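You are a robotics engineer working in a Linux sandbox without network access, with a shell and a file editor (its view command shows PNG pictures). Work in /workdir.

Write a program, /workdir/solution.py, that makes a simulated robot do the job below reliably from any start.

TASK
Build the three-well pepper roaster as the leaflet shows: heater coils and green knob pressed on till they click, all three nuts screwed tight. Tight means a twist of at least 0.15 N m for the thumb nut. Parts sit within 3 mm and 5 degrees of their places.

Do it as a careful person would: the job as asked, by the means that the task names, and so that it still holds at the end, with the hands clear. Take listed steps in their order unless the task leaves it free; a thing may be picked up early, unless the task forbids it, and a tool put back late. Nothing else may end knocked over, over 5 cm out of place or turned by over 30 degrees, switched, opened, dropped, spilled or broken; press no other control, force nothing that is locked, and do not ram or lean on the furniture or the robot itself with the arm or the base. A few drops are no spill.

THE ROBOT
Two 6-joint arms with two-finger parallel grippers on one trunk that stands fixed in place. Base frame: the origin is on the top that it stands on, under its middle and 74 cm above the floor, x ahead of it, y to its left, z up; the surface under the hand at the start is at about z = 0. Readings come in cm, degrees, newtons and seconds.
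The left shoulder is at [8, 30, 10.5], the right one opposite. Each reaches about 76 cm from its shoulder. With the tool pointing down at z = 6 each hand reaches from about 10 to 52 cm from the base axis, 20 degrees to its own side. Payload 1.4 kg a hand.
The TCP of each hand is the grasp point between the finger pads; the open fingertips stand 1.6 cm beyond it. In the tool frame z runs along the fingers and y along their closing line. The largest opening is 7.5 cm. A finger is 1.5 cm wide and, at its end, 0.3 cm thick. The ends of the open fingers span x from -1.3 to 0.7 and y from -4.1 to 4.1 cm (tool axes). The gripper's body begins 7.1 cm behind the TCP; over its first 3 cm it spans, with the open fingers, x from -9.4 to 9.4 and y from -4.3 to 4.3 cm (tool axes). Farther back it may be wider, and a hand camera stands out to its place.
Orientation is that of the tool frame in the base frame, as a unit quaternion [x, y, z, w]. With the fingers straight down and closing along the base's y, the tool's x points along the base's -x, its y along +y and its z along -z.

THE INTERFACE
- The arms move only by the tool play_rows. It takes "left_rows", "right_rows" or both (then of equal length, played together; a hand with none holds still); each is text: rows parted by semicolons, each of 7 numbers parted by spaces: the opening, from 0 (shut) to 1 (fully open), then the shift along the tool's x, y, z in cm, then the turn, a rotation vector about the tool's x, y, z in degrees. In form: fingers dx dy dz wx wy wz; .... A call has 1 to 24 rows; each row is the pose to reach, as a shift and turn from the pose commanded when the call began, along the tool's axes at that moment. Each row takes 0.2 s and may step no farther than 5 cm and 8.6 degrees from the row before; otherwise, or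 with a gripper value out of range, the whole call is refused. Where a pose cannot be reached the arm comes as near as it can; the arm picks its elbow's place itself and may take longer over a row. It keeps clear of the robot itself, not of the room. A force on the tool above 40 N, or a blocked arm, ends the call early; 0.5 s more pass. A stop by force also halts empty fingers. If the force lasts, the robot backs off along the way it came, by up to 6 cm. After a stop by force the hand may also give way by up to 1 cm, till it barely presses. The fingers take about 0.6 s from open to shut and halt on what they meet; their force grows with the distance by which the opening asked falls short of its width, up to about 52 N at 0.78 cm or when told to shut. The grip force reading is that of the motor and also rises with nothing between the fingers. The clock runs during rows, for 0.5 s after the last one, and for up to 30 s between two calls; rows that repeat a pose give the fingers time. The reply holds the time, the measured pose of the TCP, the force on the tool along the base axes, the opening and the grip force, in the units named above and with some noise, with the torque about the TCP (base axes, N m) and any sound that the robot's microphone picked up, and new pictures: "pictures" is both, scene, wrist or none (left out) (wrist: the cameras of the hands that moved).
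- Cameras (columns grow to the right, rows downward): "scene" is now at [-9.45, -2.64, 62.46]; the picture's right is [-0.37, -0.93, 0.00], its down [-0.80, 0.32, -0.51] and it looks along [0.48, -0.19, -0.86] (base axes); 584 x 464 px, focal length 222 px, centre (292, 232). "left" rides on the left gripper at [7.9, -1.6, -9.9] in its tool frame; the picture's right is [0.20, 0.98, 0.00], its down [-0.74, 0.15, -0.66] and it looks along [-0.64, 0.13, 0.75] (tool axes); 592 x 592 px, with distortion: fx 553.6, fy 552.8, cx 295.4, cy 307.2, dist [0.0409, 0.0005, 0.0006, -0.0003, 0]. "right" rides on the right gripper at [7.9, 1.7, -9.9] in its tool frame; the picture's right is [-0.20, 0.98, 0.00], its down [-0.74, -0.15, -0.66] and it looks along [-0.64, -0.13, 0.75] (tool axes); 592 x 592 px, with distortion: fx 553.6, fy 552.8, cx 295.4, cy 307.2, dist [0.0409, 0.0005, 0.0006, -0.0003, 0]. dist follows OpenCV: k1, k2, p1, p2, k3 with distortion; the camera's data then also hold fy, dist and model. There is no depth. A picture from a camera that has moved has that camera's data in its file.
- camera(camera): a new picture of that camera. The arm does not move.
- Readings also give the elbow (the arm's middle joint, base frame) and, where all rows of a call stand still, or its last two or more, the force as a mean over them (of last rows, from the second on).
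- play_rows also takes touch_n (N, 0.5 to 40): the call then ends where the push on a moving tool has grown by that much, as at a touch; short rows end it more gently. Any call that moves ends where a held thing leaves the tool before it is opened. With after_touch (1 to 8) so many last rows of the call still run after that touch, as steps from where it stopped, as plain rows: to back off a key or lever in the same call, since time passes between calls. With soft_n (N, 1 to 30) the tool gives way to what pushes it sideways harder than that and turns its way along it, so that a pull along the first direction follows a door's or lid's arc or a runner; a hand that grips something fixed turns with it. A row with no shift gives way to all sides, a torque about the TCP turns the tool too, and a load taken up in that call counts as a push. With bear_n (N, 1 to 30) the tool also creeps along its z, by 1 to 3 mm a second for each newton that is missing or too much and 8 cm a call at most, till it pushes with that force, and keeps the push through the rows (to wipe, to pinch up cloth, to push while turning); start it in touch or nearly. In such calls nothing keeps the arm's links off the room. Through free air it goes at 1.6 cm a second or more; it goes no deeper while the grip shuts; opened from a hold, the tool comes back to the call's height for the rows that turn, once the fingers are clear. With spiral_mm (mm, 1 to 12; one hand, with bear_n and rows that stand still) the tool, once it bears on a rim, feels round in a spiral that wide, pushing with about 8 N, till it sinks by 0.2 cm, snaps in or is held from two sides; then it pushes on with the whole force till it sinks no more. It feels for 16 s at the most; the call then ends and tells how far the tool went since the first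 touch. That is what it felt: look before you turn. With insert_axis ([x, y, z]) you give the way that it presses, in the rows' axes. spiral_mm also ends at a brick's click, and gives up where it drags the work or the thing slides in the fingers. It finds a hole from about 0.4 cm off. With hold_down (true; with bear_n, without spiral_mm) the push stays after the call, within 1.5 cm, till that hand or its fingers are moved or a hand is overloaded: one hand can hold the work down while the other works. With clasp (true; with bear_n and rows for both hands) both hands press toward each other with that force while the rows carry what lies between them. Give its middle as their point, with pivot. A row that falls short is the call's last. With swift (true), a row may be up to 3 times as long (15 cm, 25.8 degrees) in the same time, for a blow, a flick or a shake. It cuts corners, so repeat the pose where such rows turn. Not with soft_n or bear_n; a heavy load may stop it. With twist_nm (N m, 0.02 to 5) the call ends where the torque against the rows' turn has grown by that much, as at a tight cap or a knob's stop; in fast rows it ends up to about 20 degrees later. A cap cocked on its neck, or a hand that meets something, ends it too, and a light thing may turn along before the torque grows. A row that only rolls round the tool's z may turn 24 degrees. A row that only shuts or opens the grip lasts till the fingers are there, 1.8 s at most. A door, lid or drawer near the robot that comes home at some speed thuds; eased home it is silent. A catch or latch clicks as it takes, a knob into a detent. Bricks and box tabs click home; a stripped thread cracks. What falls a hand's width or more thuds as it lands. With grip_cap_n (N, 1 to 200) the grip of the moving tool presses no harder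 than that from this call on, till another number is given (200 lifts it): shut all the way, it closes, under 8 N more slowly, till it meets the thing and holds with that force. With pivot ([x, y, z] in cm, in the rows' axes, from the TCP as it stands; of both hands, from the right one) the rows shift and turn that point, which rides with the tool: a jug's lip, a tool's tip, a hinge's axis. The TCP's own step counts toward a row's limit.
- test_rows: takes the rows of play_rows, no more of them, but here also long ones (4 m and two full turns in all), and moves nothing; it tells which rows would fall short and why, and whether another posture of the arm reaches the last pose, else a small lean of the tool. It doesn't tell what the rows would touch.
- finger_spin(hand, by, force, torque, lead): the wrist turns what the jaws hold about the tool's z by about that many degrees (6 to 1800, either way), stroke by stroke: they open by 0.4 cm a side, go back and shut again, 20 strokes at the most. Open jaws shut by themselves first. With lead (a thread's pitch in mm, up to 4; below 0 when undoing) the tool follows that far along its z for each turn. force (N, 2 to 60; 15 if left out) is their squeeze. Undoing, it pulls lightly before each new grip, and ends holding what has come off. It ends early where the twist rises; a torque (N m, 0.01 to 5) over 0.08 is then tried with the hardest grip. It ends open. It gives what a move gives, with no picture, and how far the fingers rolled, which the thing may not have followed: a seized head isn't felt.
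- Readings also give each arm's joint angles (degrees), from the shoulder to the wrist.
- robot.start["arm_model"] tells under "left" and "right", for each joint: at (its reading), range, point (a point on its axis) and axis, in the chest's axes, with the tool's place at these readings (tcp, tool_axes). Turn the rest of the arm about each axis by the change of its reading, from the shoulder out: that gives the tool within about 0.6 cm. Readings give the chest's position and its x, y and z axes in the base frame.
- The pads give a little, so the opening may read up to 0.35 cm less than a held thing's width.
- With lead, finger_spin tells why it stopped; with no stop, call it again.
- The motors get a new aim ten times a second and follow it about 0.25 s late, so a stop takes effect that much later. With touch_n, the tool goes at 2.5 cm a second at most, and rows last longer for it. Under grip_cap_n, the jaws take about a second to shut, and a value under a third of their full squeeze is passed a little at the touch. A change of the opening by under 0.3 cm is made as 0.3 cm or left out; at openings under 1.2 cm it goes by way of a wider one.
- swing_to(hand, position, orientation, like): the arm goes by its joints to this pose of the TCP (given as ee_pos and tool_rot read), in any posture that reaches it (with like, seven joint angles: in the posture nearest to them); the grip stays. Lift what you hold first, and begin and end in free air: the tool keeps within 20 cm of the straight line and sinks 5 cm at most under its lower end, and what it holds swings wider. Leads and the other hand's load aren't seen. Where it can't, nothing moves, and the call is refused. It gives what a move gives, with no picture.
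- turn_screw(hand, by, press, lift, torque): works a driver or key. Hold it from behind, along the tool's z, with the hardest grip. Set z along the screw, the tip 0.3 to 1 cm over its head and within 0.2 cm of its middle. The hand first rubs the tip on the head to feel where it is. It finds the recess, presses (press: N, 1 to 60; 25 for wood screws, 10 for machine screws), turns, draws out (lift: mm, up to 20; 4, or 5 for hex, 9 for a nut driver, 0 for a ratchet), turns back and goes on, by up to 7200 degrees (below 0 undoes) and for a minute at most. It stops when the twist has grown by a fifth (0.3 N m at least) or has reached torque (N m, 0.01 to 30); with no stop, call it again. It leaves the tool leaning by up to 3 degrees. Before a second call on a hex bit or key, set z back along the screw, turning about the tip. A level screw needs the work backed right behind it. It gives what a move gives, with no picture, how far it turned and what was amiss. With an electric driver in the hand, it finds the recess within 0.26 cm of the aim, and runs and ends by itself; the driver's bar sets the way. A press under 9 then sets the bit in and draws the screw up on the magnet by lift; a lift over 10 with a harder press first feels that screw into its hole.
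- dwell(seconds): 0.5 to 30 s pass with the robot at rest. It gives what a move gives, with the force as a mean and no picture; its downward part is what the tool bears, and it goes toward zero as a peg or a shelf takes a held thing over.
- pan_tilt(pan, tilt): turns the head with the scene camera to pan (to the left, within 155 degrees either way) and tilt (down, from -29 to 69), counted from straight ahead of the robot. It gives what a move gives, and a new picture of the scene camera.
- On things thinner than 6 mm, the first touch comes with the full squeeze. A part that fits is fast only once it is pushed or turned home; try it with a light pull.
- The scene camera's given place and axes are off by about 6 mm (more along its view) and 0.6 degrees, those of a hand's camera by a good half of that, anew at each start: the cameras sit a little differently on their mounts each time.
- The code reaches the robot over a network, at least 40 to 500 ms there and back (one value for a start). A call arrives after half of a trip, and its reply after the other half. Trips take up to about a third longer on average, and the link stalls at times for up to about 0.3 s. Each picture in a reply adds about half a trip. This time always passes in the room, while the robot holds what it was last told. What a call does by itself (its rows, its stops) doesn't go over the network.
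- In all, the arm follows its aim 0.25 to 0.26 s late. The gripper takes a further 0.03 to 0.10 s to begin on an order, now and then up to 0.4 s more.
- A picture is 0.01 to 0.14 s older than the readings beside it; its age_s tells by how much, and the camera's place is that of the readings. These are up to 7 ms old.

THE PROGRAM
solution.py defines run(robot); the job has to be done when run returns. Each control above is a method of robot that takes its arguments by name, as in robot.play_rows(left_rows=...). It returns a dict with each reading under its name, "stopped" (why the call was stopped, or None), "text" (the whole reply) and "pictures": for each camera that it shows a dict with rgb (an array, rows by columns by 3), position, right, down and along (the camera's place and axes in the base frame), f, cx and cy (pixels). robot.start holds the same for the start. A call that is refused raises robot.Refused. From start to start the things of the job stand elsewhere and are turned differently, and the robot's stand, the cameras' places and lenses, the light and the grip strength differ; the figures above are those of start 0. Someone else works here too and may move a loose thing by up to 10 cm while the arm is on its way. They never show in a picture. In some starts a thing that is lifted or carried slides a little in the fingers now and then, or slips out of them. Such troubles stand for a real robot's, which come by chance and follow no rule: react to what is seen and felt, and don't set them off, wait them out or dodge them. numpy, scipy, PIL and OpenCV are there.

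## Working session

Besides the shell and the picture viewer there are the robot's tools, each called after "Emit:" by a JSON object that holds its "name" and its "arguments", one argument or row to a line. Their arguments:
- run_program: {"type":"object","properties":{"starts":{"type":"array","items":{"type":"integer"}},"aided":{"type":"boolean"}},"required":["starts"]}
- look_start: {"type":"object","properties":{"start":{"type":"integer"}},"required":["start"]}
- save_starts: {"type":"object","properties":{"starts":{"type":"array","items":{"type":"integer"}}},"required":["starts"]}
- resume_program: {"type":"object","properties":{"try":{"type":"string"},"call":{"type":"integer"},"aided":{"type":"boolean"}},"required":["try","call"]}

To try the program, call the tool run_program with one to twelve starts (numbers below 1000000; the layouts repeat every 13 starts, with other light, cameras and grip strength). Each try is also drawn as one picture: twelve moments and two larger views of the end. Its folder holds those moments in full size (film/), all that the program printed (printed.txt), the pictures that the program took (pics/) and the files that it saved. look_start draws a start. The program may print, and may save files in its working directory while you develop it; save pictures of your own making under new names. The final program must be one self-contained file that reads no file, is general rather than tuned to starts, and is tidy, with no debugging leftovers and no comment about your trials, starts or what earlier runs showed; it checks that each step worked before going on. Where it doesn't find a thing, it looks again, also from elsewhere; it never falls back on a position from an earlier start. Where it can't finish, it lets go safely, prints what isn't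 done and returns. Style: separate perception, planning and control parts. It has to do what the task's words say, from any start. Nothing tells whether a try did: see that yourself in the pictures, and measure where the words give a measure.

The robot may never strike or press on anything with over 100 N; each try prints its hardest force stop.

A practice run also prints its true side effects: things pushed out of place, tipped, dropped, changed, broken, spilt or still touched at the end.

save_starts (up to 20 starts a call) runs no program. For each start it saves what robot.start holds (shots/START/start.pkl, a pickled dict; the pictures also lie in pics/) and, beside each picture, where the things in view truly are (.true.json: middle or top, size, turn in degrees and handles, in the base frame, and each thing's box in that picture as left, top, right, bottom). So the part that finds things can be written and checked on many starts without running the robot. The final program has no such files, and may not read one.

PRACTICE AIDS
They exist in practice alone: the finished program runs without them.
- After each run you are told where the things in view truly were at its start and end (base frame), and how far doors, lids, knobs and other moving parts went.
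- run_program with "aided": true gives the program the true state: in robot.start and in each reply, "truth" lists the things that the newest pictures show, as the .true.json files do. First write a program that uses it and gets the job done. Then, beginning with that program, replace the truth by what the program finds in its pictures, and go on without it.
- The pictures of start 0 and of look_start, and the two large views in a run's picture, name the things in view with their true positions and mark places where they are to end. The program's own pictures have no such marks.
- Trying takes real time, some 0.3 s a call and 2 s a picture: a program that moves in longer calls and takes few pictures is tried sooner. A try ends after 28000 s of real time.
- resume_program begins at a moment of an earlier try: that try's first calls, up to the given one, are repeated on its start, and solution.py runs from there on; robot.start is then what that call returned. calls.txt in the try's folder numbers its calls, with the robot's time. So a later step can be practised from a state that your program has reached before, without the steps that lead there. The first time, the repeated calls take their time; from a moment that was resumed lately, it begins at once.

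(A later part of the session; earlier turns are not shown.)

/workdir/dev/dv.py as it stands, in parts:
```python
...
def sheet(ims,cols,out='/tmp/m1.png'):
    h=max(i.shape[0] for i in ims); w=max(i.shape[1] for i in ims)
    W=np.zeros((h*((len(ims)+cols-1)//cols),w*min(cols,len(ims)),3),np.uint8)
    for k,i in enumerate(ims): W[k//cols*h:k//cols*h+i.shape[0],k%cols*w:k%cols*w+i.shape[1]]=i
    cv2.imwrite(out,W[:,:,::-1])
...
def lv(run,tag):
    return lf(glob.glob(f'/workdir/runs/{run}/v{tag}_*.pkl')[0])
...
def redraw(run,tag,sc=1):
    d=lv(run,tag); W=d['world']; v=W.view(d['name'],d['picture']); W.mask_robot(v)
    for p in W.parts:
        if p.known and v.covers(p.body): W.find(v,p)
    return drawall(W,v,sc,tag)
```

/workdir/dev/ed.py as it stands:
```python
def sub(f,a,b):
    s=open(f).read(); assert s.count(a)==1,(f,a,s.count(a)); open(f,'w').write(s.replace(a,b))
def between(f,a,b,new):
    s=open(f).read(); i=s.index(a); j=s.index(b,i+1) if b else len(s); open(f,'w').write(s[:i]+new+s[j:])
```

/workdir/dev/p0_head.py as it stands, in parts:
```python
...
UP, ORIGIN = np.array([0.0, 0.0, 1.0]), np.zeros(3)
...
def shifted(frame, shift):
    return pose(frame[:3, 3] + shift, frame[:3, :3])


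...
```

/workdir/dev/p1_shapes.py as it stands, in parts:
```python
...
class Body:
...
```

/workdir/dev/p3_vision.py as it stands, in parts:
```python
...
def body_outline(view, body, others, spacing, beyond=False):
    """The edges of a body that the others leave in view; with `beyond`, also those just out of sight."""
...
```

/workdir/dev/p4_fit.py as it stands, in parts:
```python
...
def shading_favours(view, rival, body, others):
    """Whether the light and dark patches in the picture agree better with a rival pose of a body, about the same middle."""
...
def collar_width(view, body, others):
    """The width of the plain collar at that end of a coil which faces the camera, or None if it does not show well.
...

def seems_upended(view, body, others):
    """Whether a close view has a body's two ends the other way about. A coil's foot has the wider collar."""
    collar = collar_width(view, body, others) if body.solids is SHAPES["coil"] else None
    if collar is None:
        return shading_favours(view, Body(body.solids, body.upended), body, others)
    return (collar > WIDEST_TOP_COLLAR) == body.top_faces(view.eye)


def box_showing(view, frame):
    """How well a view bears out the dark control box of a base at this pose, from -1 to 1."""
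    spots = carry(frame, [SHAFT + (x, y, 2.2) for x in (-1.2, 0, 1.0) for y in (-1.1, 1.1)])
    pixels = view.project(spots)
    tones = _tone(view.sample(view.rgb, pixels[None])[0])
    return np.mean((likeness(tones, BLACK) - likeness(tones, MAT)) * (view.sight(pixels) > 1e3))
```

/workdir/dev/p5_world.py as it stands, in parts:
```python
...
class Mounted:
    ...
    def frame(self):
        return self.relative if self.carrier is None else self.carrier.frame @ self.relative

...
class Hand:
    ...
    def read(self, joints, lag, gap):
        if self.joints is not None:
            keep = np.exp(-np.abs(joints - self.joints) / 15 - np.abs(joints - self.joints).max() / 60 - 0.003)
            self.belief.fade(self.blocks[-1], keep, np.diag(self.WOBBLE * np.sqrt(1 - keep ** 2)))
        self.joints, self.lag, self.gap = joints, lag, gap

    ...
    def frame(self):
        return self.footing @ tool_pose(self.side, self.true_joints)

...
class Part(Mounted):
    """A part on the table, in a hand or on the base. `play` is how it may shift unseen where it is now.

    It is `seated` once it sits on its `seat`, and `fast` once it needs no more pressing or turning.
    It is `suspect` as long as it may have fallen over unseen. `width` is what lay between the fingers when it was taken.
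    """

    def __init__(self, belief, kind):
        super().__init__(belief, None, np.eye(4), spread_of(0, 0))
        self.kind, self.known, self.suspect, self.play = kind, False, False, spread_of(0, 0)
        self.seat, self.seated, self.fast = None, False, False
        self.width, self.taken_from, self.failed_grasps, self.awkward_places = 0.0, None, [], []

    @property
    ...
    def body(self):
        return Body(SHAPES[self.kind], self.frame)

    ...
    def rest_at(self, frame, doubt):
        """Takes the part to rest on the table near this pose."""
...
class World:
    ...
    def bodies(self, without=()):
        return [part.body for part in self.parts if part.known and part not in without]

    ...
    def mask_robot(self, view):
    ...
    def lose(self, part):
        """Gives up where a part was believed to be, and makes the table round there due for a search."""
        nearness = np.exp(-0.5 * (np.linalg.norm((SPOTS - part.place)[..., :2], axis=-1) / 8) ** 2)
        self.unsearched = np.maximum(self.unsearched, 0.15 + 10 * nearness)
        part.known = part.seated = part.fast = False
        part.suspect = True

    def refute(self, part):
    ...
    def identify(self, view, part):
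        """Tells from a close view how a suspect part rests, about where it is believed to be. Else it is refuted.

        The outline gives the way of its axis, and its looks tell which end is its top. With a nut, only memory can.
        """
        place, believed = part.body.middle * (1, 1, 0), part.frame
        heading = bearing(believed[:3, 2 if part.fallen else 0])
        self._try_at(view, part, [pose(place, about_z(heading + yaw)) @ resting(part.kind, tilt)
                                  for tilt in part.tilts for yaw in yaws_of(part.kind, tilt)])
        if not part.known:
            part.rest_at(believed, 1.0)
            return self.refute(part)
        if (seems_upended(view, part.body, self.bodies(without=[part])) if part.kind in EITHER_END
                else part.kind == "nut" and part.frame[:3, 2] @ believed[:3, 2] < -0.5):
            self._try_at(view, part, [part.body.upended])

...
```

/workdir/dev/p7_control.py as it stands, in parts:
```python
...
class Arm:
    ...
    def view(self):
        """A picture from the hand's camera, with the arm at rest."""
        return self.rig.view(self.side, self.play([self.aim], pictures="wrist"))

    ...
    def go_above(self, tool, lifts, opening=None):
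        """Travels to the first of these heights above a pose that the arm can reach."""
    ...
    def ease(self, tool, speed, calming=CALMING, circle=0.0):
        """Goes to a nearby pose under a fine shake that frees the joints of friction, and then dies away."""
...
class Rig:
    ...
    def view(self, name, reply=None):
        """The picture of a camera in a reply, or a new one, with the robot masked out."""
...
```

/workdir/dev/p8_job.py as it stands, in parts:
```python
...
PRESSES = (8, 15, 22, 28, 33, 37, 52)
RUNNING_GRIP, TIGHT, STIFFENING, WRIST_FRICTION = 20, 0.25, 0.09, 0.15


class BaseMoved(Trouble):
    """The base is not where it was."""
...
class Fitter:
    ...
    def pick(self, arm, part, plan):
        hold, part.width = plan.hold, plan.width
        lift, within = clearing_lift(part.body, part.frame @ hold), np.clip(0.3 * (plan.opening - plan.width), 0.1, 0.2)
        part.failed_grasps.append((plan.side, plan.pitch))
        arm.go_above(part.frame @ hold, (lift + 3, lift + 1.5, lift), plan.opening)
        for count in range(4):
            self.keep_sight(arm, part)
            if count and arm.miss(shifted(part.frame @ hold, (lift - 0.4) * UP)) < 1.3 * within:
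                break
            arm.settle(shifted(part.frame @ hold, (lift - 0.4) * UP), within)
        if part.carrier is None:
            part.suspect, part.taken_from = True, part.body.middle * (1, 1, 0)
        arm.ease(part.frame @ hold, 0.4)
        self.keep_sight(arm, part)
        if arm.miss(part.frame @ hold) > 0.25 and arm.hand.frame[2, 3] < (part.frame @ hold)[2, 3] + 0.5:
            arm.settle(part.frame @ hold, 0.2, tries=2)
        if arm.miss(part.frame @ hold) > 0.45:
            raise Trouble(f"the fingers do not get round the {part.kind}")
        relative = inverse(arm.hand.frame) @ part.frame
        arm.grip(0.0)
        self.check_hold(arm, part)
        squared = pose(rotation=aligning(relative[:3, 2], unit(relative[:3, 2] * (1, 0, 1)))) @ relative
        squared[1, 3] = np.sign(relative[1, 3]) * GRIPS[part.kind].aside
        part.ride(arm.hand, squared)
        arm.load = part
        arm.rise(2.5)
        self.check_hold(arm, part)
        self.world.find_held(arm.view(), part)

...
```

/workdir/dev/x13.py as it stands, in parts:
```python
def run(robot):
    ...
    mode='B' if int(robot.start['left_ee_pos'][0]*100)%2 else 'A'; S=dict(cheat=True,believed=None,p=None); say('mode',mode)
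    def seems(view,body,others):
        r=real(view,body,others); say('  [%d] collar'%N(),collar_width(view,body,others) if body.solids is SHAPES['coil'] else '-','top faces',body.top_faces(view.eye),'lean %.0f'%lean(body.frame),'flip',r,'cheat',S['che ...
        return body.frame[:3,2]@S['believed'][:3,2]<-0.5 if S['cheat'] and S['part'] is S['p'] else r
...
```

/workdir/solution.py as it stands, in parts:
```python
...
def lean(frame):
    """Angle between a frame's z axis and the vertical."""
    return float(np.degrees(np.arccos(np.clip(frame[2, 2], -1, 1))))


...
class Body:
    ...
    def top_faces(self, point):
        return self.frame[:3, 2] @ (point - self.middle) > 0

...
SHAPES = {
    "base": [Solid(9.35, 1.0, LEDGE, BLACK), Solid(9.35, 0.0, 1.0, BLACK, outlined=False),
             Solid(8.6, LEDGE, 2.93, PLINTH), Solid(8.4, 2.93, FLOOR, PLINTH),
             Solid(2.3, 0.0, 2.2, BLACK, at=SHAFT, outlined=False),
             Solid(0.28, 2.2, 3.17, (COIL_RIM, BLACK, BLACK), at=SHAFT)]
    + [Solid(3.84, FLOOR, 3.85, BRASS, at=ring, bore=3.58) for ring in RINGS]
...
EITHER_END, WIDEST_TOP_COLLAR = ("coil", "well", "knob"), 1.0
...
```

```bash
cd /workdir/dev; ls ../runs/048_start7/v25[34]* ../runs/048_start7/v27[67]*; grep -n "not where it was" -B8 ../runs/048_start7/log.txt ../runs/048_start11/log.txt | cut -c1-150 | grep "pick\|!"; python - <<'E'
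exec(open('/workdir/dev/dv.py').read())
sheet([redraw('048_start7','254')],1)
E
grep -n "def mask_robot" -A22 p5_world.py; grep -n "def covers" -B2 -A12 p3_vision.py;  grep -n "def sight" -A12 p3_vision.py; grep -n "def hide" -A22 p3_vision.py
```

```text
../runs/048_start7/v254_right.pkl
../runs/048_start7/v277_right.pkl
../runs/048_start7/log.txt-408-[251 t=741] pick coil [26.55 28.4 ] right pitch 56 yaw 59 roll 0 merit 0.9 0.9
../runs/048_start7/log.txt-409-     254_right coil 0.00/0! [-0.  0.  0.  0.  0.  0.]
../runs/048_start7/log.txt-410-     254_right coil 0.00/0! [-0.  0.  0.  0.  0.  0.]
../runs/048_start7/log.txt-450-[263 t=772] pick coil [26.53 28.47] left pitch 56 yaw 21 roll 0 merit 0.8 0.7
../runs/048_start7/log.txt-451-     265_left coil 0.00/0! [-0.  0.  0.  0.  0.  0.]
../runs/048_start7/log.txt-452-     265_left coil 0.00/0! [-0.  0.  0.  0.  0.  0.]
../runs/048_start7/log.txt-494-[274 t=812] pick coil [26.51 28.48] right pitch 56 yaw 68 roll 0 merit 0.7 0.7
../runs/048_start7/log.txt-495-     277_right coil 0.00/0! [ 0.    0.02  0.02  0.03 -0.01  0.  ]
../runs/048_start7/log.txt-496-     277_right coil 0.00/0! [ 0.    0.02  0.02  0.03 -0.01  0.  ]
../runs/048_start11/log.txt-265-[148 t=442] pick coil [ 27.14 -51.19] right pitch 49 yaw -51 roll -0 merit 1.1 1.4
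../runs/048_start11/log.txt-266-     150_right coil 0.15/5! [-0.   -0.02  0.01 -0.02 -0.01 -0.01]
../runs/048_start11/log.txt-267-     150_right coil 0.15/5! [-0.   -0.02  0.01 -0.02 -0.01 -0.01]
199:    def mask_robot(self, view):
200-        mask, cover = view.silhouette(), view.cover
201-        for side, hand in self.hands.items():
202-            blocks = [carry(hand.frame, block) for block in hand_blocks(side, hand.gap)]
203-            capsules = arm_capsules(side, hand.true_joints)
204-            if view.camera.carrier is hand:
205-                cover = view.distances(blocks[:-1])
206-            else:
207-                mask |= view.silhouette(blocks, capsules + [(SHOULDER[side] * (1, 1, 0), SHOULDER[side], 4.5)])
208-        view.cover = ndimage.minimum_filter(np.where(mask, 0, cover), 7 if view.camera.carrier else 3)
209-
210-    def _measure(self, view, thing, pivot, size, sketch):
211-        """Fits an outline within what the filter allows."""
212-        slopes = thing.slopes(pivot) - view.camera.slopes(pivot)
213-        sight = pivot - view.eye
214-        pixel = np.linalg.norm(sight) / view.focal[0]
215-        noise = block_diag((0.015 + 0.35 * pixel) ** 2 * np.eye(3) + (0.35 * pixel / size) ** 2 * np.outer(sight, sight),
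216-                           (0.05 + 30 * pixel / size) ** 2 * np.eye(3))
217-        expected = slopes @ self.belief.cov @ slopes.T + noise
218-        fit = fit_outline(sketch, pivot, expected)
219-        fit.slopes, fit.expected = slopes, expected
220-        return fit
221-
68-        return np.where(inside, self.cover[index[..., 1], index[..., 0]], 0.0)
69-
70:    def covers(self, body):
71-        """Whether a fair share of a body lies in the picture."""
72-        middle = body.middle
73-        margin = 0.6 * max(body.radius, body.height / 2) * self.focal / max(self.depth(middle), 1)
74-        return self.depth(middle) > 2 and (np.abs(self.project(middle) - self.centre) < self.centre + margin).all()
75-
76-    def silhouette(self, blocks=(), capsules=()):
77-        """The pixels that these blocks (rows of cross sections) and capsules cover."""
78-        mask = np.zeros(self.cover.shape, np.uint8)
79-        for block in blocks:
80-            for piece in zip(block, block[1:]):
81-                piece = np.vstack(piece)
82-                if self.depth(piece).min() > 1:
63:    def sight(self, pixels, border=4):
64-        """How far the camera sees at these pixels: not at all outside the picture."""
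65-        rows, columns = self.cover.shape
66-        inside = ((pixels > border) & (pixels < np.array([columns, rows]) - 1 - border)).all(-1)
67-        index = np.where(inside[..., None], np.round(pixels), 0).astype(int)
68-        return np.where(inside, self.cover[index[..., 1], index[..., 0]], 0.0)
69-
70-    def covers(self, body):
71-        """Whether a fair share of a body lies in the picture."""
72-        middle = body.middle
73-        margin = 0.6 * max(body.radius, body.height / 2) * self.focal / max(self.depth(middle), 1)
74-        return self.depth(middle) > 2 and (np.abs(self.project(middle) - self.centre) < self.centre + margin).all()
75-
```

View /tmp/m1.png

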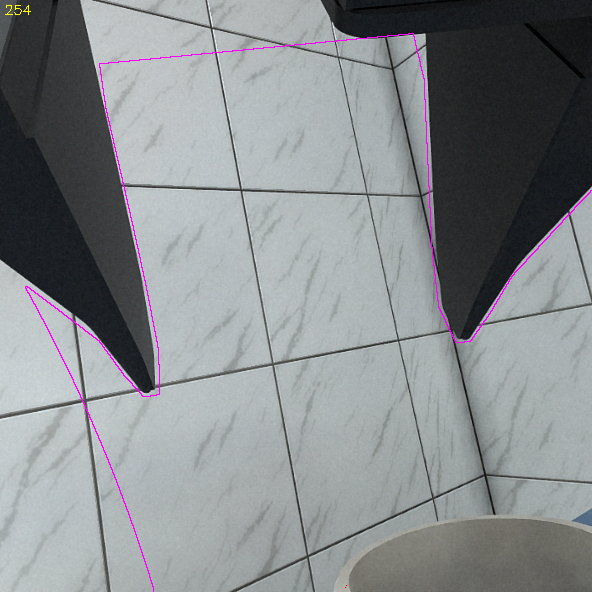

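```bash
cd /workdir/dev; grep -n "def go_above" -A22 p7_control.py; grep -n "def clearing_lift" -A10 p6_plan.py; python - <<'E'
exec(open('/workdir/dev/dv.py').read())
for run,tag in (('048_start7','254'),('048_start7','265'),('048_start7','277'),('048_start11','150')):
    d=lv(run,tag); W=d['world']; v=W.view(d['name'],d['picture']); W.mask_robot(v)
    h=W.hands[d['name']]; p=min((p for p in W.parts if p.kind=='coil'),key=lambda p:np.linalg.norm(p.body.middle-h.frame[:3,3]))
    print(run,tag,h.frame[:3,3],[len(body_outline(v,Body(p.body.solids,shifted(p.frame,s*UP)),[],5)) for s in (0,1.5,3,3.4,5,7)])
E
grep -h "pick" ../runs/037*/log.txt ../runs/039*/log.txt | grep pitch | sed 's/.*pick \([a-z]*\).*pitch \([-0-9]*\).*/\1 \2/' | sort | uniq -c | awk '$3>=42'
```

```text
141:    def go_above(self, tool, lifts, opening=None):
142-        """Travels to the first of these heights above a pose that the arm can reach."""
143-        space = self.space()
144-        postures = [space.solve(shifted(tool, lift * UP), 0.5) for lift in lifts]
145-        postures = [joints for joints in postures if joints is not None]
146-        if not postures:
147-            raise Trouble(f"the {self.side} arm is too short")
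148-        self.travel(postures[0], opening)
149-
150-    def _postures(self, tools):
151-        path = [joints_for(self.side, inverse(self.hand.footing) @ tool) for tool in tools]
152-        if any(joints is None or joint_room(joints - self.hand.errors(joints)) < -1 for joints in path):
153-            raise Trouble(f"the {self.side} arm is too short")
154-        return path
155-
156-    def _line(self, tool, speed, circle=0.0):
157-        """True joint angles along the straight way to a pose, `speed` cm apart, or winding round it in a level circle."""
158-        start = self.hand.frame
159-        twist = motion_twist(tool @ inverse(start), start[:3, 3])
160-        count = 1 + int(max(np.linalg.norm(twist[:3]), 0.2 * np.linalg.norm(twist[3:])) / speed)
161-        return self._postures([shifted(twist_motion(step / count * twist, start[:3, 3]) @ start,
162-                                       circle * min(1, step / 4, (count - step) / 4) * direction(36 * step))
163-                               for step in range(1, count + 1)])
280:def clearing_lift(body, tool):
281-    """How far the open hand rises from a pose to be clear of a body."""
282-    return body.levels[1] - lowest_fingertip(tool) + HOVER
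283-
284-
285-def hand_clears(side, kind, hold):
286-    """Whether the gripper's body and the camera stay off a part that is held this way."""
287-    case = CASE_BEADS[side]
288-    return body_gap(_as_beads(carry(hold, case[:, :3]), case[:, 3]), Body(SHAPES[kind], np.eye(4))) >= 0.5
289-
290-
048_start7 254 [23.21 28.61 14.28] [1, 36, 150, 159, 225, 301]
048_start7 265 [26.08 28.36 13.08] [19, 79, 253, 262, 335, 442]
048_start7 277 [25.91 28.71 14.28] [0, 25, 113, 152, 283, 374]
048_start11 150 [ 26.79 -50.94  13.27] [33, 79, 243, 249, 290, 426]
      1 lid 42
      3 shell 42
      3 well 42
```

```bash
cd /workdir/dev; python - <<'E'
exec(open('ed.py').read())
between('p4_fit.py','def seems_upended','def box_showing','''def seems_upended(view, body, others, remembered):
    """Whether a close view has a body's two ends the other way about.

    A coil's foot has the wider collar. As it lies, that one can look narrow too, so a `remembered` pose counts for more.
    """
    collar = collar_width(view, body, others) if body.solids is SHAPES["coil"] else None
    if collar is None:
        return shading_favours(view, Body(body.solids, body.upended), body, others)
    if collar <= WIDEST_TOP_COLLAR and remembered is not None and 60 < lean(remembered) < 120:
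        return body.frame[:3, 2] @ remembered[:3, 2] < -0.5
    return (collar > WIDEST_TOP_COLLAR) == body.top_faces(view.eye)


''')
sub('p5_world.py','''    It is `suspect` as long as it may have fallen over unseen. `width` is what lay between the fingers when it was taken.
''','''    It is `suspect` as long as it may have fallen over unseen, and `laid` from being put down till it is lost.
    `width` is what lay between the fingers when it was taken.
''')
sub('p5_world.py','self.seat, self.seated, self.fast = None, False, False','self.seat, self.seated, self.fast, self.laid = None, False, False, False')
sub('p5_world.py','''        part.known = part.seated = part.fast = False
        part.suspect = True''','''        part.known = part.seated = part.fast = part.laid = False
        part.suspect = True''')
sub('p5_world.py','''        if (seems_upended(view, part.body, self.bodies(without=[part])) if part.kind in EITHER_END
                else part.kind == "nut" and part.frame[:3, 2] @ believed[:3, 2] < -0.5):''','''        if (seems_upended(view, part.body, self.bodies(without=[part]), believed if part.laid else None)
                if part.kind in EITHER_END else part.kind == "nut" and part.frame[:3, 2] @ believed[:3, 2] < -0.5):''')
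sub('p8_job.py','''        part.suspect = True
        part.rest_at(part.frame if''','''        part.suspect = part.laid = True
        part.rest_at(part.frame if''')
sub('p8_job.py','''        arm.go_above(part.frame @ hold, (lift + 3, lift + 1.5, lift), plan.opening)
''','''        lifts = (lift + 3, lift + 1.5, lift)
        arm.go_above(part.frame @ hold, lifts if plan.pitch < LOOKING_AHEAD else lifts[::-1], plan.opening)
''')
sub('p8_job.py','''RUNNING_GRIP, TIGHT, STIFFENING, WRIST_FRICTION = 20, 0.25, 0.09, 0.15
''','''RUNNING_GRIP, TIGHT, STIFFENING, WRIST_FRICTION = 20, 0.25, 0.09, 0.15
# From this pitch of the hand on, its camera shows a part below the fingers only from close by.
LOOKING_AHEAD = 45
''')
E
grep -n "^HOVER\|HOVER =" p*.py; grep -n "def travel" -A28 p7_control.py; grep -n "def route" -A34 p6_plan.py; cat p[0-9]_*.py > ../solution.py; python -m py_compile ../solution.py && python unused.py; awk '{ if (length($0)>126) print FILENAME": "FNR": "length($0) }' ../solution.py
```

```text
p6_plan.py:264:HOVER, NUT_GRIP_LIFT, THREAD_PITCH, BEST_MERIT = 1.0, 0.25, 0.1, 2.8
97:    def travel(self, goal, opening=None, floor=0.0):
98-        """Goes to a posture by a clear way."""
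99-        space = self.space(floor)
100-        if opening is not None and opening < self.hand.gap - 0.3 and space.gap(space.here, opening) > 1.0:
101-            self.grip(opening)
102-        self.follow(space, *space.route(goal, max(opening or 0.0, self.hand.gap)), opening)
103-
104-    def follow(self, space, path, gaps, opening=None):
105-        """Goes along a path, the slower the closer it comes to things."""
106-        lengths = np.array([space.stride(start, end) for start, end in zip(path, path[1:])]) + 1e-3
107-        speeds = np.clip(0.5 + 0.85 * ndimage.minimum_filter1d(gaps, 3), 0.6, 3.8)
108-        way = np.r_[0, np.cumsum(lengths)]
109-        speeds = np.minimum(speeds, np.sqrt(1.0 + 1.6 * np.minimum(way, way[-1] - way)))
110-        times = np.r_[0, np.cumsum(2 * lengths / (speeds[1:] + speeds[:-1]))]
111-        moments = np.linspace(0, times[-1], 2 + int(times[-1]))[1:]
112-        self._lead(np.array([np.interp(moments, times, column) for column in np.transpose(path)]).T, opening, 0.0)
113-        self._revise_aim()
114-        if self._astray(path[-1] - self.hand.errors(path[-1])):
115-            raise Trouble(f"the {self.side} arm did not get to its goal")
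116-
117-    def _astray(self, joints):
118-        """Whether the tool is far from where these readings would have it."""
119-        miss = motion_twist(inverse(tool_pose(self.side, joints)) @ tool_pose(self.side, self.hand.joints), ORIGIN)
120-        return (np.linalg.norm(miss.reshape(2, 3), axis=1) > ASTRAY).any()
121-
122-    def _revise_aim(self):
123-        """In free air the joints rest within their friction of the command, so a belief beyond that is wrong."""
124-        resting = self.aim_for(self.hand.true_joints)
125-        beyond = np.abs(self.aim - resting) > 1.25 * FRICTION + 0.25
204:    def route(self, goal, opening):
205-        """A clear path to these joint angles, and the gaps along it. Near its ends it may come as close as they do."""
206-        ends = [(self.tool_at(joints)[:3, 3], self.gaps(joints, opening)) for joints in (self.here, goal)]
207-
208-        def clear(joints, margin=1.0):
209-            place = self.tool_at(joints)[:3, 3]
210-            allowed = [np.minimum(0.7 * gaps, gaps) - 0.15 + 0.2 * np.linalg.norm(place - end) for end, gaps in ends]
211-            return (self.gaps(joints, opening) >= np.minimum(margin, np.min(allowed, axis=0))).all()
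212-
213-        slants = [(0.0, SLANT) if gaps[0] < 1.5 else (0.0,) for _, gaps in ends]
214-        margins = (TRAVEL_GAP, 1.6, 1.0, 0.6)
215-        plain = (path for margin, paths in zip(margins, tee(self._plain_paths(self.here, goal, slants), len(margins)))
216-                 for path in paths if all(clear(joints, margin) for first in range(4) for joints in path[first::4]))
217-        path = next(plain, None)
218-        path = self._winding_path(self.here, goal, clear) if path is None else path
219-        return path, np.array([self.gap(joints, opening) for joints in path])
220-
221-    def viewpoints(self, target, distance, elevations, azimuths):
222-        """Postures from which the hand's camera sees a point, the handiest first."""
223-        found, mount = [], inverse(CAMERA_MOUNT[self.side])
224-        for elevation in elevations:
225-            for azimuth in azimuths:
226-                camera = about_z(azimuth) @ about_y(-90 - elevation)
227-                for roll in range(0, 360, 30):
228-                    frame = pose(target - distance * camera[:, 2], camera @ about_z(roll) @ about_x(-9))
229-                    joints = self.solve(frame @ mount, 6.0)
230-                    if joints is not None and abs(joints[4] - 90) < 60:
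231-                        found.append(joints)
232-        for joints in sorted(found, key=lambda joints: np.linalg.norm((joints - self.here) * JOINT_WEIGHTS)):
233-            if self.gap(joints, WIDEST) >= TRAVEL_GAP + 0.5:
234-                yield joints
235-
236-
237-# ======================================================================================
238-# Planning: where the parts go, and how to hold them
def run
undefined []
long lines 0 130
../solution.py: 196: 127
../solution.py: 1996: 130
../solution.py: 2435: 128
```

```bash
cd /workdir/dev; python - <<'E'
exec(open('ed.py').read())
sub('p8_job.py','''        lifts = (lift + 3, lift + 1.5, lift)
        arm.go_above(part.frame @ hold, lifts if plan.pitch < LOOKING_AHEAD else lifts[::-1], plan.opening)
''','''        arm.go_above(part.frame @ hold, (lift + 3, lift + 1.5, lift), plan.opening)
        if plan.pitch >= LOOKING_AHEAD:
            arm.ease(shifted(part.frame @ hold, lift * UP), 0.4)
''')
sub('x13.py','def seems(view,body,others):\n        r=real(view,body,others)','def seems(view,body,others,mem):\n        r=real(view,body,others,mem)')
E
grep -n "def ease" -A22 p7_control.py; cat mk.sh; ./mk.sh x13.py; python -m py_compile ../solution.py
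```

```text
194:    def ease(self, tool, speed, calming=CALMING, circle=0.0):
195-        """Goes to a nearby pose under a fine shake that frees the joints of friction, and then dies away."""
196-        line = self._line(tool, speed, circle)
197-        aims = [self.aim_for(joints) for joints in line]
198-        sizes = np.r_[np.full((len(aims) + 1) // 2, 1.1), calming]
199-        shake = np.repeat(sizes * (-1) ** np.arange(len(sizes))[::-1], 2)
200-        middles = np.vstack([aims, np.tile(aims[-1], (len(shake) - len(aims), 1))])
201-        self.play(np.vstack([middles + shake[:, None] * self._shake(aims[-1]), aims[-1]]))
202-        return line[-1]
203-
204-    def miss(self, tool):
205-        """How far the fingertips, or the foot of the load, are from where this pose has them."""
206-        spot = TIP * UP if self.load is None else self.load.relative[:3, 3]
207-        return np.linalg.norm((carry(self.hand.frame, spot) - carry(tool, spot)) * (1, 1, 0.5))
208-
209-    def settle(self, tool, within, tries=4):
210-        """Brings the tool to a nearby pose in free air. How it misses tells what is truly commanded."""
211-        for _ in range(tries):
212-            goal = self.ease(tool, 0.6)
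213-            gain = self.doubt ** 2 / (self.doubt ** 2 + REST_NOISE ** 2)
214-            self.aim = self.aim + max(gain, 0.4) * np.clip(self.hand.true_joints - goal, -2.5, 2.5)
215-            self.doubt *= np.sqrt(1 - gain)
216-            if self.miss(tool) < within:
#!/bin/bash
cd /workdir/dev; cat p[0-9]_*.py dbg.py "$@" > ../solution.py; python -m py_compile ../solution.py
```

Emit:
{"name": "run_program", "arguments": {
  "starts": [0,7,11],
  "aided": true
}}

```text
start 0: the program ran to its end; ended at 1079 s after 330 calls; force stops 0; side effects: none; picture: runs/049_start0/film.png
truly, at the start (base frame, cm): roaster base middle [28.4, -25.0, 7.8], turned -90.0 degrees; clay well middle [48.3, -16.6, 5.6], turned -75.0 degrees; clay well middle [38.5, -0.8, 5.6], turned -93.0 degrees; clay well middle [38.9, 10.8, 5.6], turned -110.0 degrees; roaster shell middle [43.9, -48.7, 5.6], turned -88.0 degrees; roaster top plate middle [26.6, -68.1, 1.4], turned -58.0 degrees; well lid middle [10.6, -9.7, 1.6], turned -56.0 degrees; well lid middle [9.8, 1.8, 1.6], turned -70.0 degrees; well lid middle [14.1, 15.3, 1.6], turned -100.0 degrees; heater coil middle [33.7, -10.1, 3.7], turned -96.0 degrees; heater coil middle [28.5, 0.9, 3.7], turned -80.0 degrees; heater coil middle [28.8, 14.5, 3.7], turned -98.0 degrees; thumb nut middle [19.7, -36.8, 0.7], turned -115.0 degrees; green knob middle [19.2, -14.0, 0.9], turned -111.0 degrees; leaflet middle [65.3, -15.7, 13.3], turned -92.0 degrees
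truly, at the end (base frame, cm): roaster base middle [28.4, -25.0, 7.8], turned -90.0 degrees; clay well middle [48.3, -16.6, 5.6], turned -75.0 degrees; clay well middle [38.5, -0.8, 5.6], turned -93.0 degrees; clay well middle [38.9, 10.8, 5.6], turned -110.0 degrees; roaster shell middle [43.9, -48.7, 5.6], turned -88.0 degrees; roaster top plate middle [26.6, -68.1, 1.4], turned -58.0 degrees; well lid middle [10.6, -9.7, 1.6], turned -56.0 degrees; well lid middle [9.8, 1.8, 1.6], turned -70.0 degrees; well lid middle [14.1, 15.3, 1.6], turned -100.0 degrees; heater coil middle [35.1, -25.0, 6.9], turned -38.0 degrees; heater coil middle [28.2, -21.0, 6.9], turned 60.0 degrees; heater coil middle [28.2, -29.0, 6.9], turned -37.0 degrees; thumb nut middle [19.7, -36.8, 0.7], turned -115.0 degrees; thumb nut middle [25.1, -47.7, 0.7], turned -103.0 degrees; green knob middle [19.2, -14.0, 0.9], turned -111.0 degrees
mode A
  [45] collar 1.0100000000000007 top faces True lean 90 flip True cheat True
   -> known True lean 90 , 8.3] tilt 90 yaw 7.0
  [69] collar 1.1100000000000008 top faces False lean 180 flip False cheat False
   -> known True lean 180 .4] tilt 180 yaw -34.0
  [71] collar 1.1100000000000008 top faces False lean 180 flip False cheat False
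   -> known True lean 180 .4] tilt 180 yaw -34.0
  [105] collar 0.9300000000000005 top faces True lean 90 flip True cheat False
   -> known True lean 90  7.6] tilt 90 yaw 78.0
  [133] collar 1.0450000000000008 top faces True lean 90 flip True cheat False
   -> known True lean 90 7.6] tilt 90 yaw -78.0
  [158] collar 1.0700000000000007 top faces True lean 0 flip True cheat False
   -> known True lean 180 4] tilt 166 yaw -124.0
  [160] collar 1.0700000000000007 top faces True lean 0 flip True cheat False
   -> known True lean 180 4] tilt 166 yaw -124.0
  [188] collar 0.8100000000000004 top faces True lean 90 flip True cheat False
   -> known True lean 90 8.4] tilt 90 yaw 173.0
  [214] collar 0.9100000000000005 top faces True lean 0 flip False cheat False
   -> known True lean 0  7.4] tilt 0 yaw 114.0
  [253] clicked left
  [290] clicked right
  [324] clicked right
t=1078 clicks 3

start 7: the program ran to its end; ended at 761 s after 253 calls; force stops 0; side effects: none; picture: runs/049_start7/film.png
truly, at the start (base frame, cm): roaster base middle [28.4, -25.0, 7.8], turned -90.0 degrees; clay well middle [40.2, -8.4, 5.6], turned -107.0 degrees; clay well middle [37.9, 2.2, 5.6], turned -95.0 degrees; clay well middle [39.5, 12.6, 5.6], turned -117.0 degrees; roaster shell middle [39.0, -50.4, 5.6], turned -97.0 degrees; roaster top plate middle [21.3, -61.7, 1.4], turned -86.0 degrees; well lid middle [16.2, -8.8, 1.6], turned -114.0 degrees; well lid middle [17.9, 2.2, 1.6], turned -101.0 degrees; well lid middle [9.8, 13.2, 1.6], turned -90.0 degrees; heater coil middle [28.3, -8.4, 3.7], turned -88.0 degrees; heater coil middle [28.6, 1.2, 3.7], turned -82.0 degrees; heater coil middle [29.8, 16.6, 3.7], turned -103.0 degrees; thumb nut middle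 [18.0, -37.4, 0.7], turned -89.0 degrees; green knob middle [13.7, -21.5, 0.9], turned -108.0 degrees; leaflet middle [60.5, -16.0, 13.3], turned -101.0 degrees
truly, at the end (base frame, cm): roaster base middle [28.4, -25.0, 7.8], turned -90.0 degrees; clay well middle [40.2, -8.4, 5.6], turned -107.0 degrees; clay well middle [37.9, 2.2, 5.6], turned -95.0 degrees; clay well middle [39.5, 12.6, 5.6], turned -117.0 degrees; roaster shell middle [39.0, -50.4, 5.6], turned -97.0 degrees; roaster top plate middle [21.3, -61.7, 1.4], turned -86.0 degrees; well lid middle [16.2, -8.8, 1.6], turned -114.0 degrees; well lid middle [17.9, 2.2, 1.6], turned -101.0 degrees; well lid middle [9.8, 13.2, 1.6], turned -90.0 degrees; heater coil middle [28.2, -29.0, 6.9], turned 143.0 degrees; heater coil middle [35.1, -25.0, 6.9], turned -20.0 degrees; heater coil middle [28.2, -21.0, 6.9], turned -116.0 degrees
mode A
  [51] collar 0.9700000000000005 top faces False lean 90 flip True cheat True
   -> known True lean 90 , 7.6] tilt 90 yaw 5.0
  [79] collar 0.8350000000000004 top faces True lean 90 flip True cheat True
   -> known True lean 90 7.7] tilt 90 yaw 162.0
  [103] collar 1.1100000000000008 top faces False lean 180 flip False cheat False
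   -> known True lean 180 7.4] tilt 180 yaw 24.0
  [105] collar 1.1100000000000008 top faces False lean 180 flip False cheat False
   -> known True lean 180 7.4] tilt 180 yaw 24.0
  [131] collar 0.8250000000000004 top faces True lean 90 flip False cheat False
   -> known True lean 90 .5] tilt 90 yaw -175.0
  [157] collar 0.7300000000000003 top faces True lean 0 flip False cheat False
   -> known True lean 0  7.4] tilt 0 yaw -98.0
  [184] clicked right
  [217] clicked right
  [247] clicked right
t=760 clicks 3

start 11: the program ran to its end; ended at 975 s after 313 calls; force stops 0; side effects: none; picture: runs/049_start11/film.png
truly, at the start (base frame, cm): roaster base middle [30.3, 5.8, 7.8], turned -89.0 degrees; clay well middle [43.1, 21.6, 5.6], turned -78.0 degrees; clay well middle [41.8, 30.8, 5.6], turned -83.0 degrees; clay well middle [38.5, 39.0, 5.6], turned -99.0 degrees; roaster shell middle [38.2, -16.1, 5.6], turned -92.0 degrees; roaster top plate middle [35.5, -35.5, 1.4], turned -68.0 degrees; well lid middle [8.1, 13.1, 1.6], turned -70.0 degrees; well lid middle [20.5, 24.8, 1.6], turned -97.0 degrees; well lid middle [17.8, 43.8, 1.6], turned -112.0 degrees; heater coil middle [30.7, 20.7, 3.7], turned -91.0 degrees; heater coil middle [31.6, 29.8, 3.7], turned -98.0 degrees; thumb nut middle [25.4, -12.3, 0.7], turned -86.0 degrees; thumb nut middle [8.8, -2.3, 0.7], turned -68.0 degrees; thumb nut middle [23.0, -19.3, 0.7], turned -57.0 degrees; green knob middle [13.6, 4.3, 0.9], turned -101.0 degrees; leaflet middle [65.8, 12.4, 13.3], turned -91.0 degrees
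truly, at the end (base frame, cm): roaster base middle [30.3, 5.8, 7.8], turned -89.0 degrees; clay well middle [43.1, 21.6, 5.6], turned -78.0 degrees; clay well middle [41.8, 30.8, 5.6], turned -83.0 degrees; clay well middle [38.5, 39.0, 5.6], turned -99.0 degrees; roaster shell middle [38.2, -16.1, 5.6], turned -92.0 degrees; roaster top plate middle [35.5, -35.5, 1.4], turned -68.0 degrees; well lid middle [8.1, 13.1, 1.6], turned -70.0 degrees; well lid middle [20.5, 24.8, 1.6], turned -97.0 degrees; well lid middle [17.8, 43.8, 1.6], turned -112.0 degrees; heater coil middle [30.0, 9.8, 6.9], turned -91.0 degrees; heater coil middle [30.2, 1.8, 6.9], turned -168.0 degrees; heater coil middle [37.0, 5.9, 6.9], turned -51.0 degrees; thumb nut middle [25.4, -12.3, 0.7], turned -86.0 degrees; thumb nut middle [8.8, -2.3, 0.7], turned -68.0 degrees; thumb nut middle [23.0, -19.3, 0.7], turned -57.0 degrees; green knob middle [13.6, 4.3, 0.9], turned -101.0 degrees
mode B
  [40] collar 1.2500000000000009 top faces False lean 90 flip False cheat True
   -> known True lean 90 7.8] tilt 90 yaw -57.0
  [63] collar 1.1300000000000008 top faces True lean 0 flip True cheat True
   -> known True lean 0 .5] tilt 178 yaw 101.0
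Setback: the coil did not click.
Setback: the coil did not click.
  [142] collar 1.1300000000000008 top faces True lean 0 flip True cheat False
   -> known True lean 180 .4] tilt 180 yaw 112.0
  [144] collar 1.1300000000000008 top faces True lean 0 flip True cheat False
   -> known True lean 180 .4] tilt 180 yaw 112.0
  [171] collar 0.6700000000000003 top faces True lean 90 flip False cheat False
   -> known True lean 90 7.6] tilt 90 yaw -67.0
  [196] collar None top faces True lean 0 flip False cheat False
   -> known True lean 0  7.4] tilt 0 yaw 131.0
  [234] clicked right
  [270] clicked left
  [308] clicked left
t=975 clicks 3
```

```bash
cd /workdir/dev; python - <<'E'
exec(open('ed.py').read())
between('p4_fit.py','def seems_upended','def box_showing','''def seems_upended(view, body, others):
    """Whether a close view has a body's two ends the other way about. A coil's foot has the wider collar."""
    collar = collar_width(view, body, others) if body.solids is SHAPES["coil"] else None
    if collar is None:
        return shading_favours(view, Body(body.solids, body.upended), body, others)
    return (collar > WIDEST_TOP_COLLAR) == body.top_faces(view.eye)


''')
sub('p5_world.py','''        if (seems_upended(view, part.body, self.bodies(without=[part]), believed if part.laid else None)
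                if part.kind in EITHER_END else part.kind == "nut" and part.frame[:3, 2] @ believed[:3, 2] < -0.5):''','''        by_memory = part.kind == "nut" or (part.kind == "coil" and part.laid and 60 < lean(part.frame) < 120)
        if (part.frame[:3, 2] @ believed[:3, 2] < -0.5 if by_memory
                else part.kind in EITHER_END and seems_upended(view, part.body, self.bodies(without=[part]))):''')
sub('p5_world.py','''With a nut, only memory can.
''','''With a nut, only memory can,
        and that is also the better guide to a coil that has been laid on its side.
''')
sub('x13.py','def seems(view,body,others,mem):\n        r=real(view,body,others,mem)','def seems(view,body,others):\n        r=real(view,body,others)')
E
grep -n "def identify" -A18 p5_world.py
python - <<'E'
exec(open('/workdir/dev/dv.py').read())
for run,tag in (('049_start0','105'),('049_start0','133'),('049_start0','188'),('049_start7','131'),('049_start7','157'),('049_start7','103')):
    d=lv(run,tag); W=d['world']; v=W.view(d['name'],d['picture']); W.mask_robot(v)
    p=[p for p in W.parts if p.kind=='coil' and p.suspect][0]; b=p.frame; W.identify(v,p); print(run,tag,p.laid,p.known,round(lean(p.frame)),round(p.frame[:3,2]@b[:3,2],2))
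E
cat p[0-9]_*.py > ../solution.py; python -m py_compile ../solution.py && python unused.py; mkdir -p bak/final3; cp p[0-9]_*.py ../solution.py bak/final3/; grep -n "open(\|pickle\|truth\|start [0-9]" ../solution.py
```

```text
410:    def identify(self, view, part):
411-        """Tells from a close view how a suspect part rests, about where it is believed to be. Else it is refuted.
412-
413-        The outline gives the way of its axis, and its looks tell which end is its top. With a nut, only memory can,
414-        and that is also the better guide to a coil that has been laid on its side.
415-        """
416-        place, believed = part.body.middle * (1, 1, 0), part.frame
417-        heading = bearing(believed[:3, 2 if part.fallen else 0])
418-        self._try_at(view, part, [pose(place, about_z(heading + yaw)) @ resting(part.kind, tilt)
419-                                  for tilt in part.tilts for yaw in yaws_of(part.kind, tilt)])
420-        if not part.known:
421-            part.rest_at(believed, 1.0)
422-            return self.refute(part)
423-        by_memory = part.kind == "nut" or (part.kind == "coil" and part.laid and 60 < lean(part.frame) < 120)
424-        if (part.frame[:3, 2] @ believed[:3, 2] < -0.5 if by_memory
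425-                else part.kind in EITHER_END and seems_upended(view, part.body, self.bodies(without=[part]))):
426-            self._try_at(view, part, [part.body.upended])
427-
428-    def orient_base(self, view):
049_start0 105 True True 90 1.0
049_start0 133 True True 90 1.0
049_start0 188 True True 90 1.0
049_start7 131 True True 90 1.0
049_start7 157 True True 0 1.0
049_start7 103 True True 180 -1.0
def run
undefined []
long lines 0 130
798:def in_the_open(view, body, others):
1244:        part.known = (in_the_open(view, part.body, self.bodies(without=[part])) > 0.35
```

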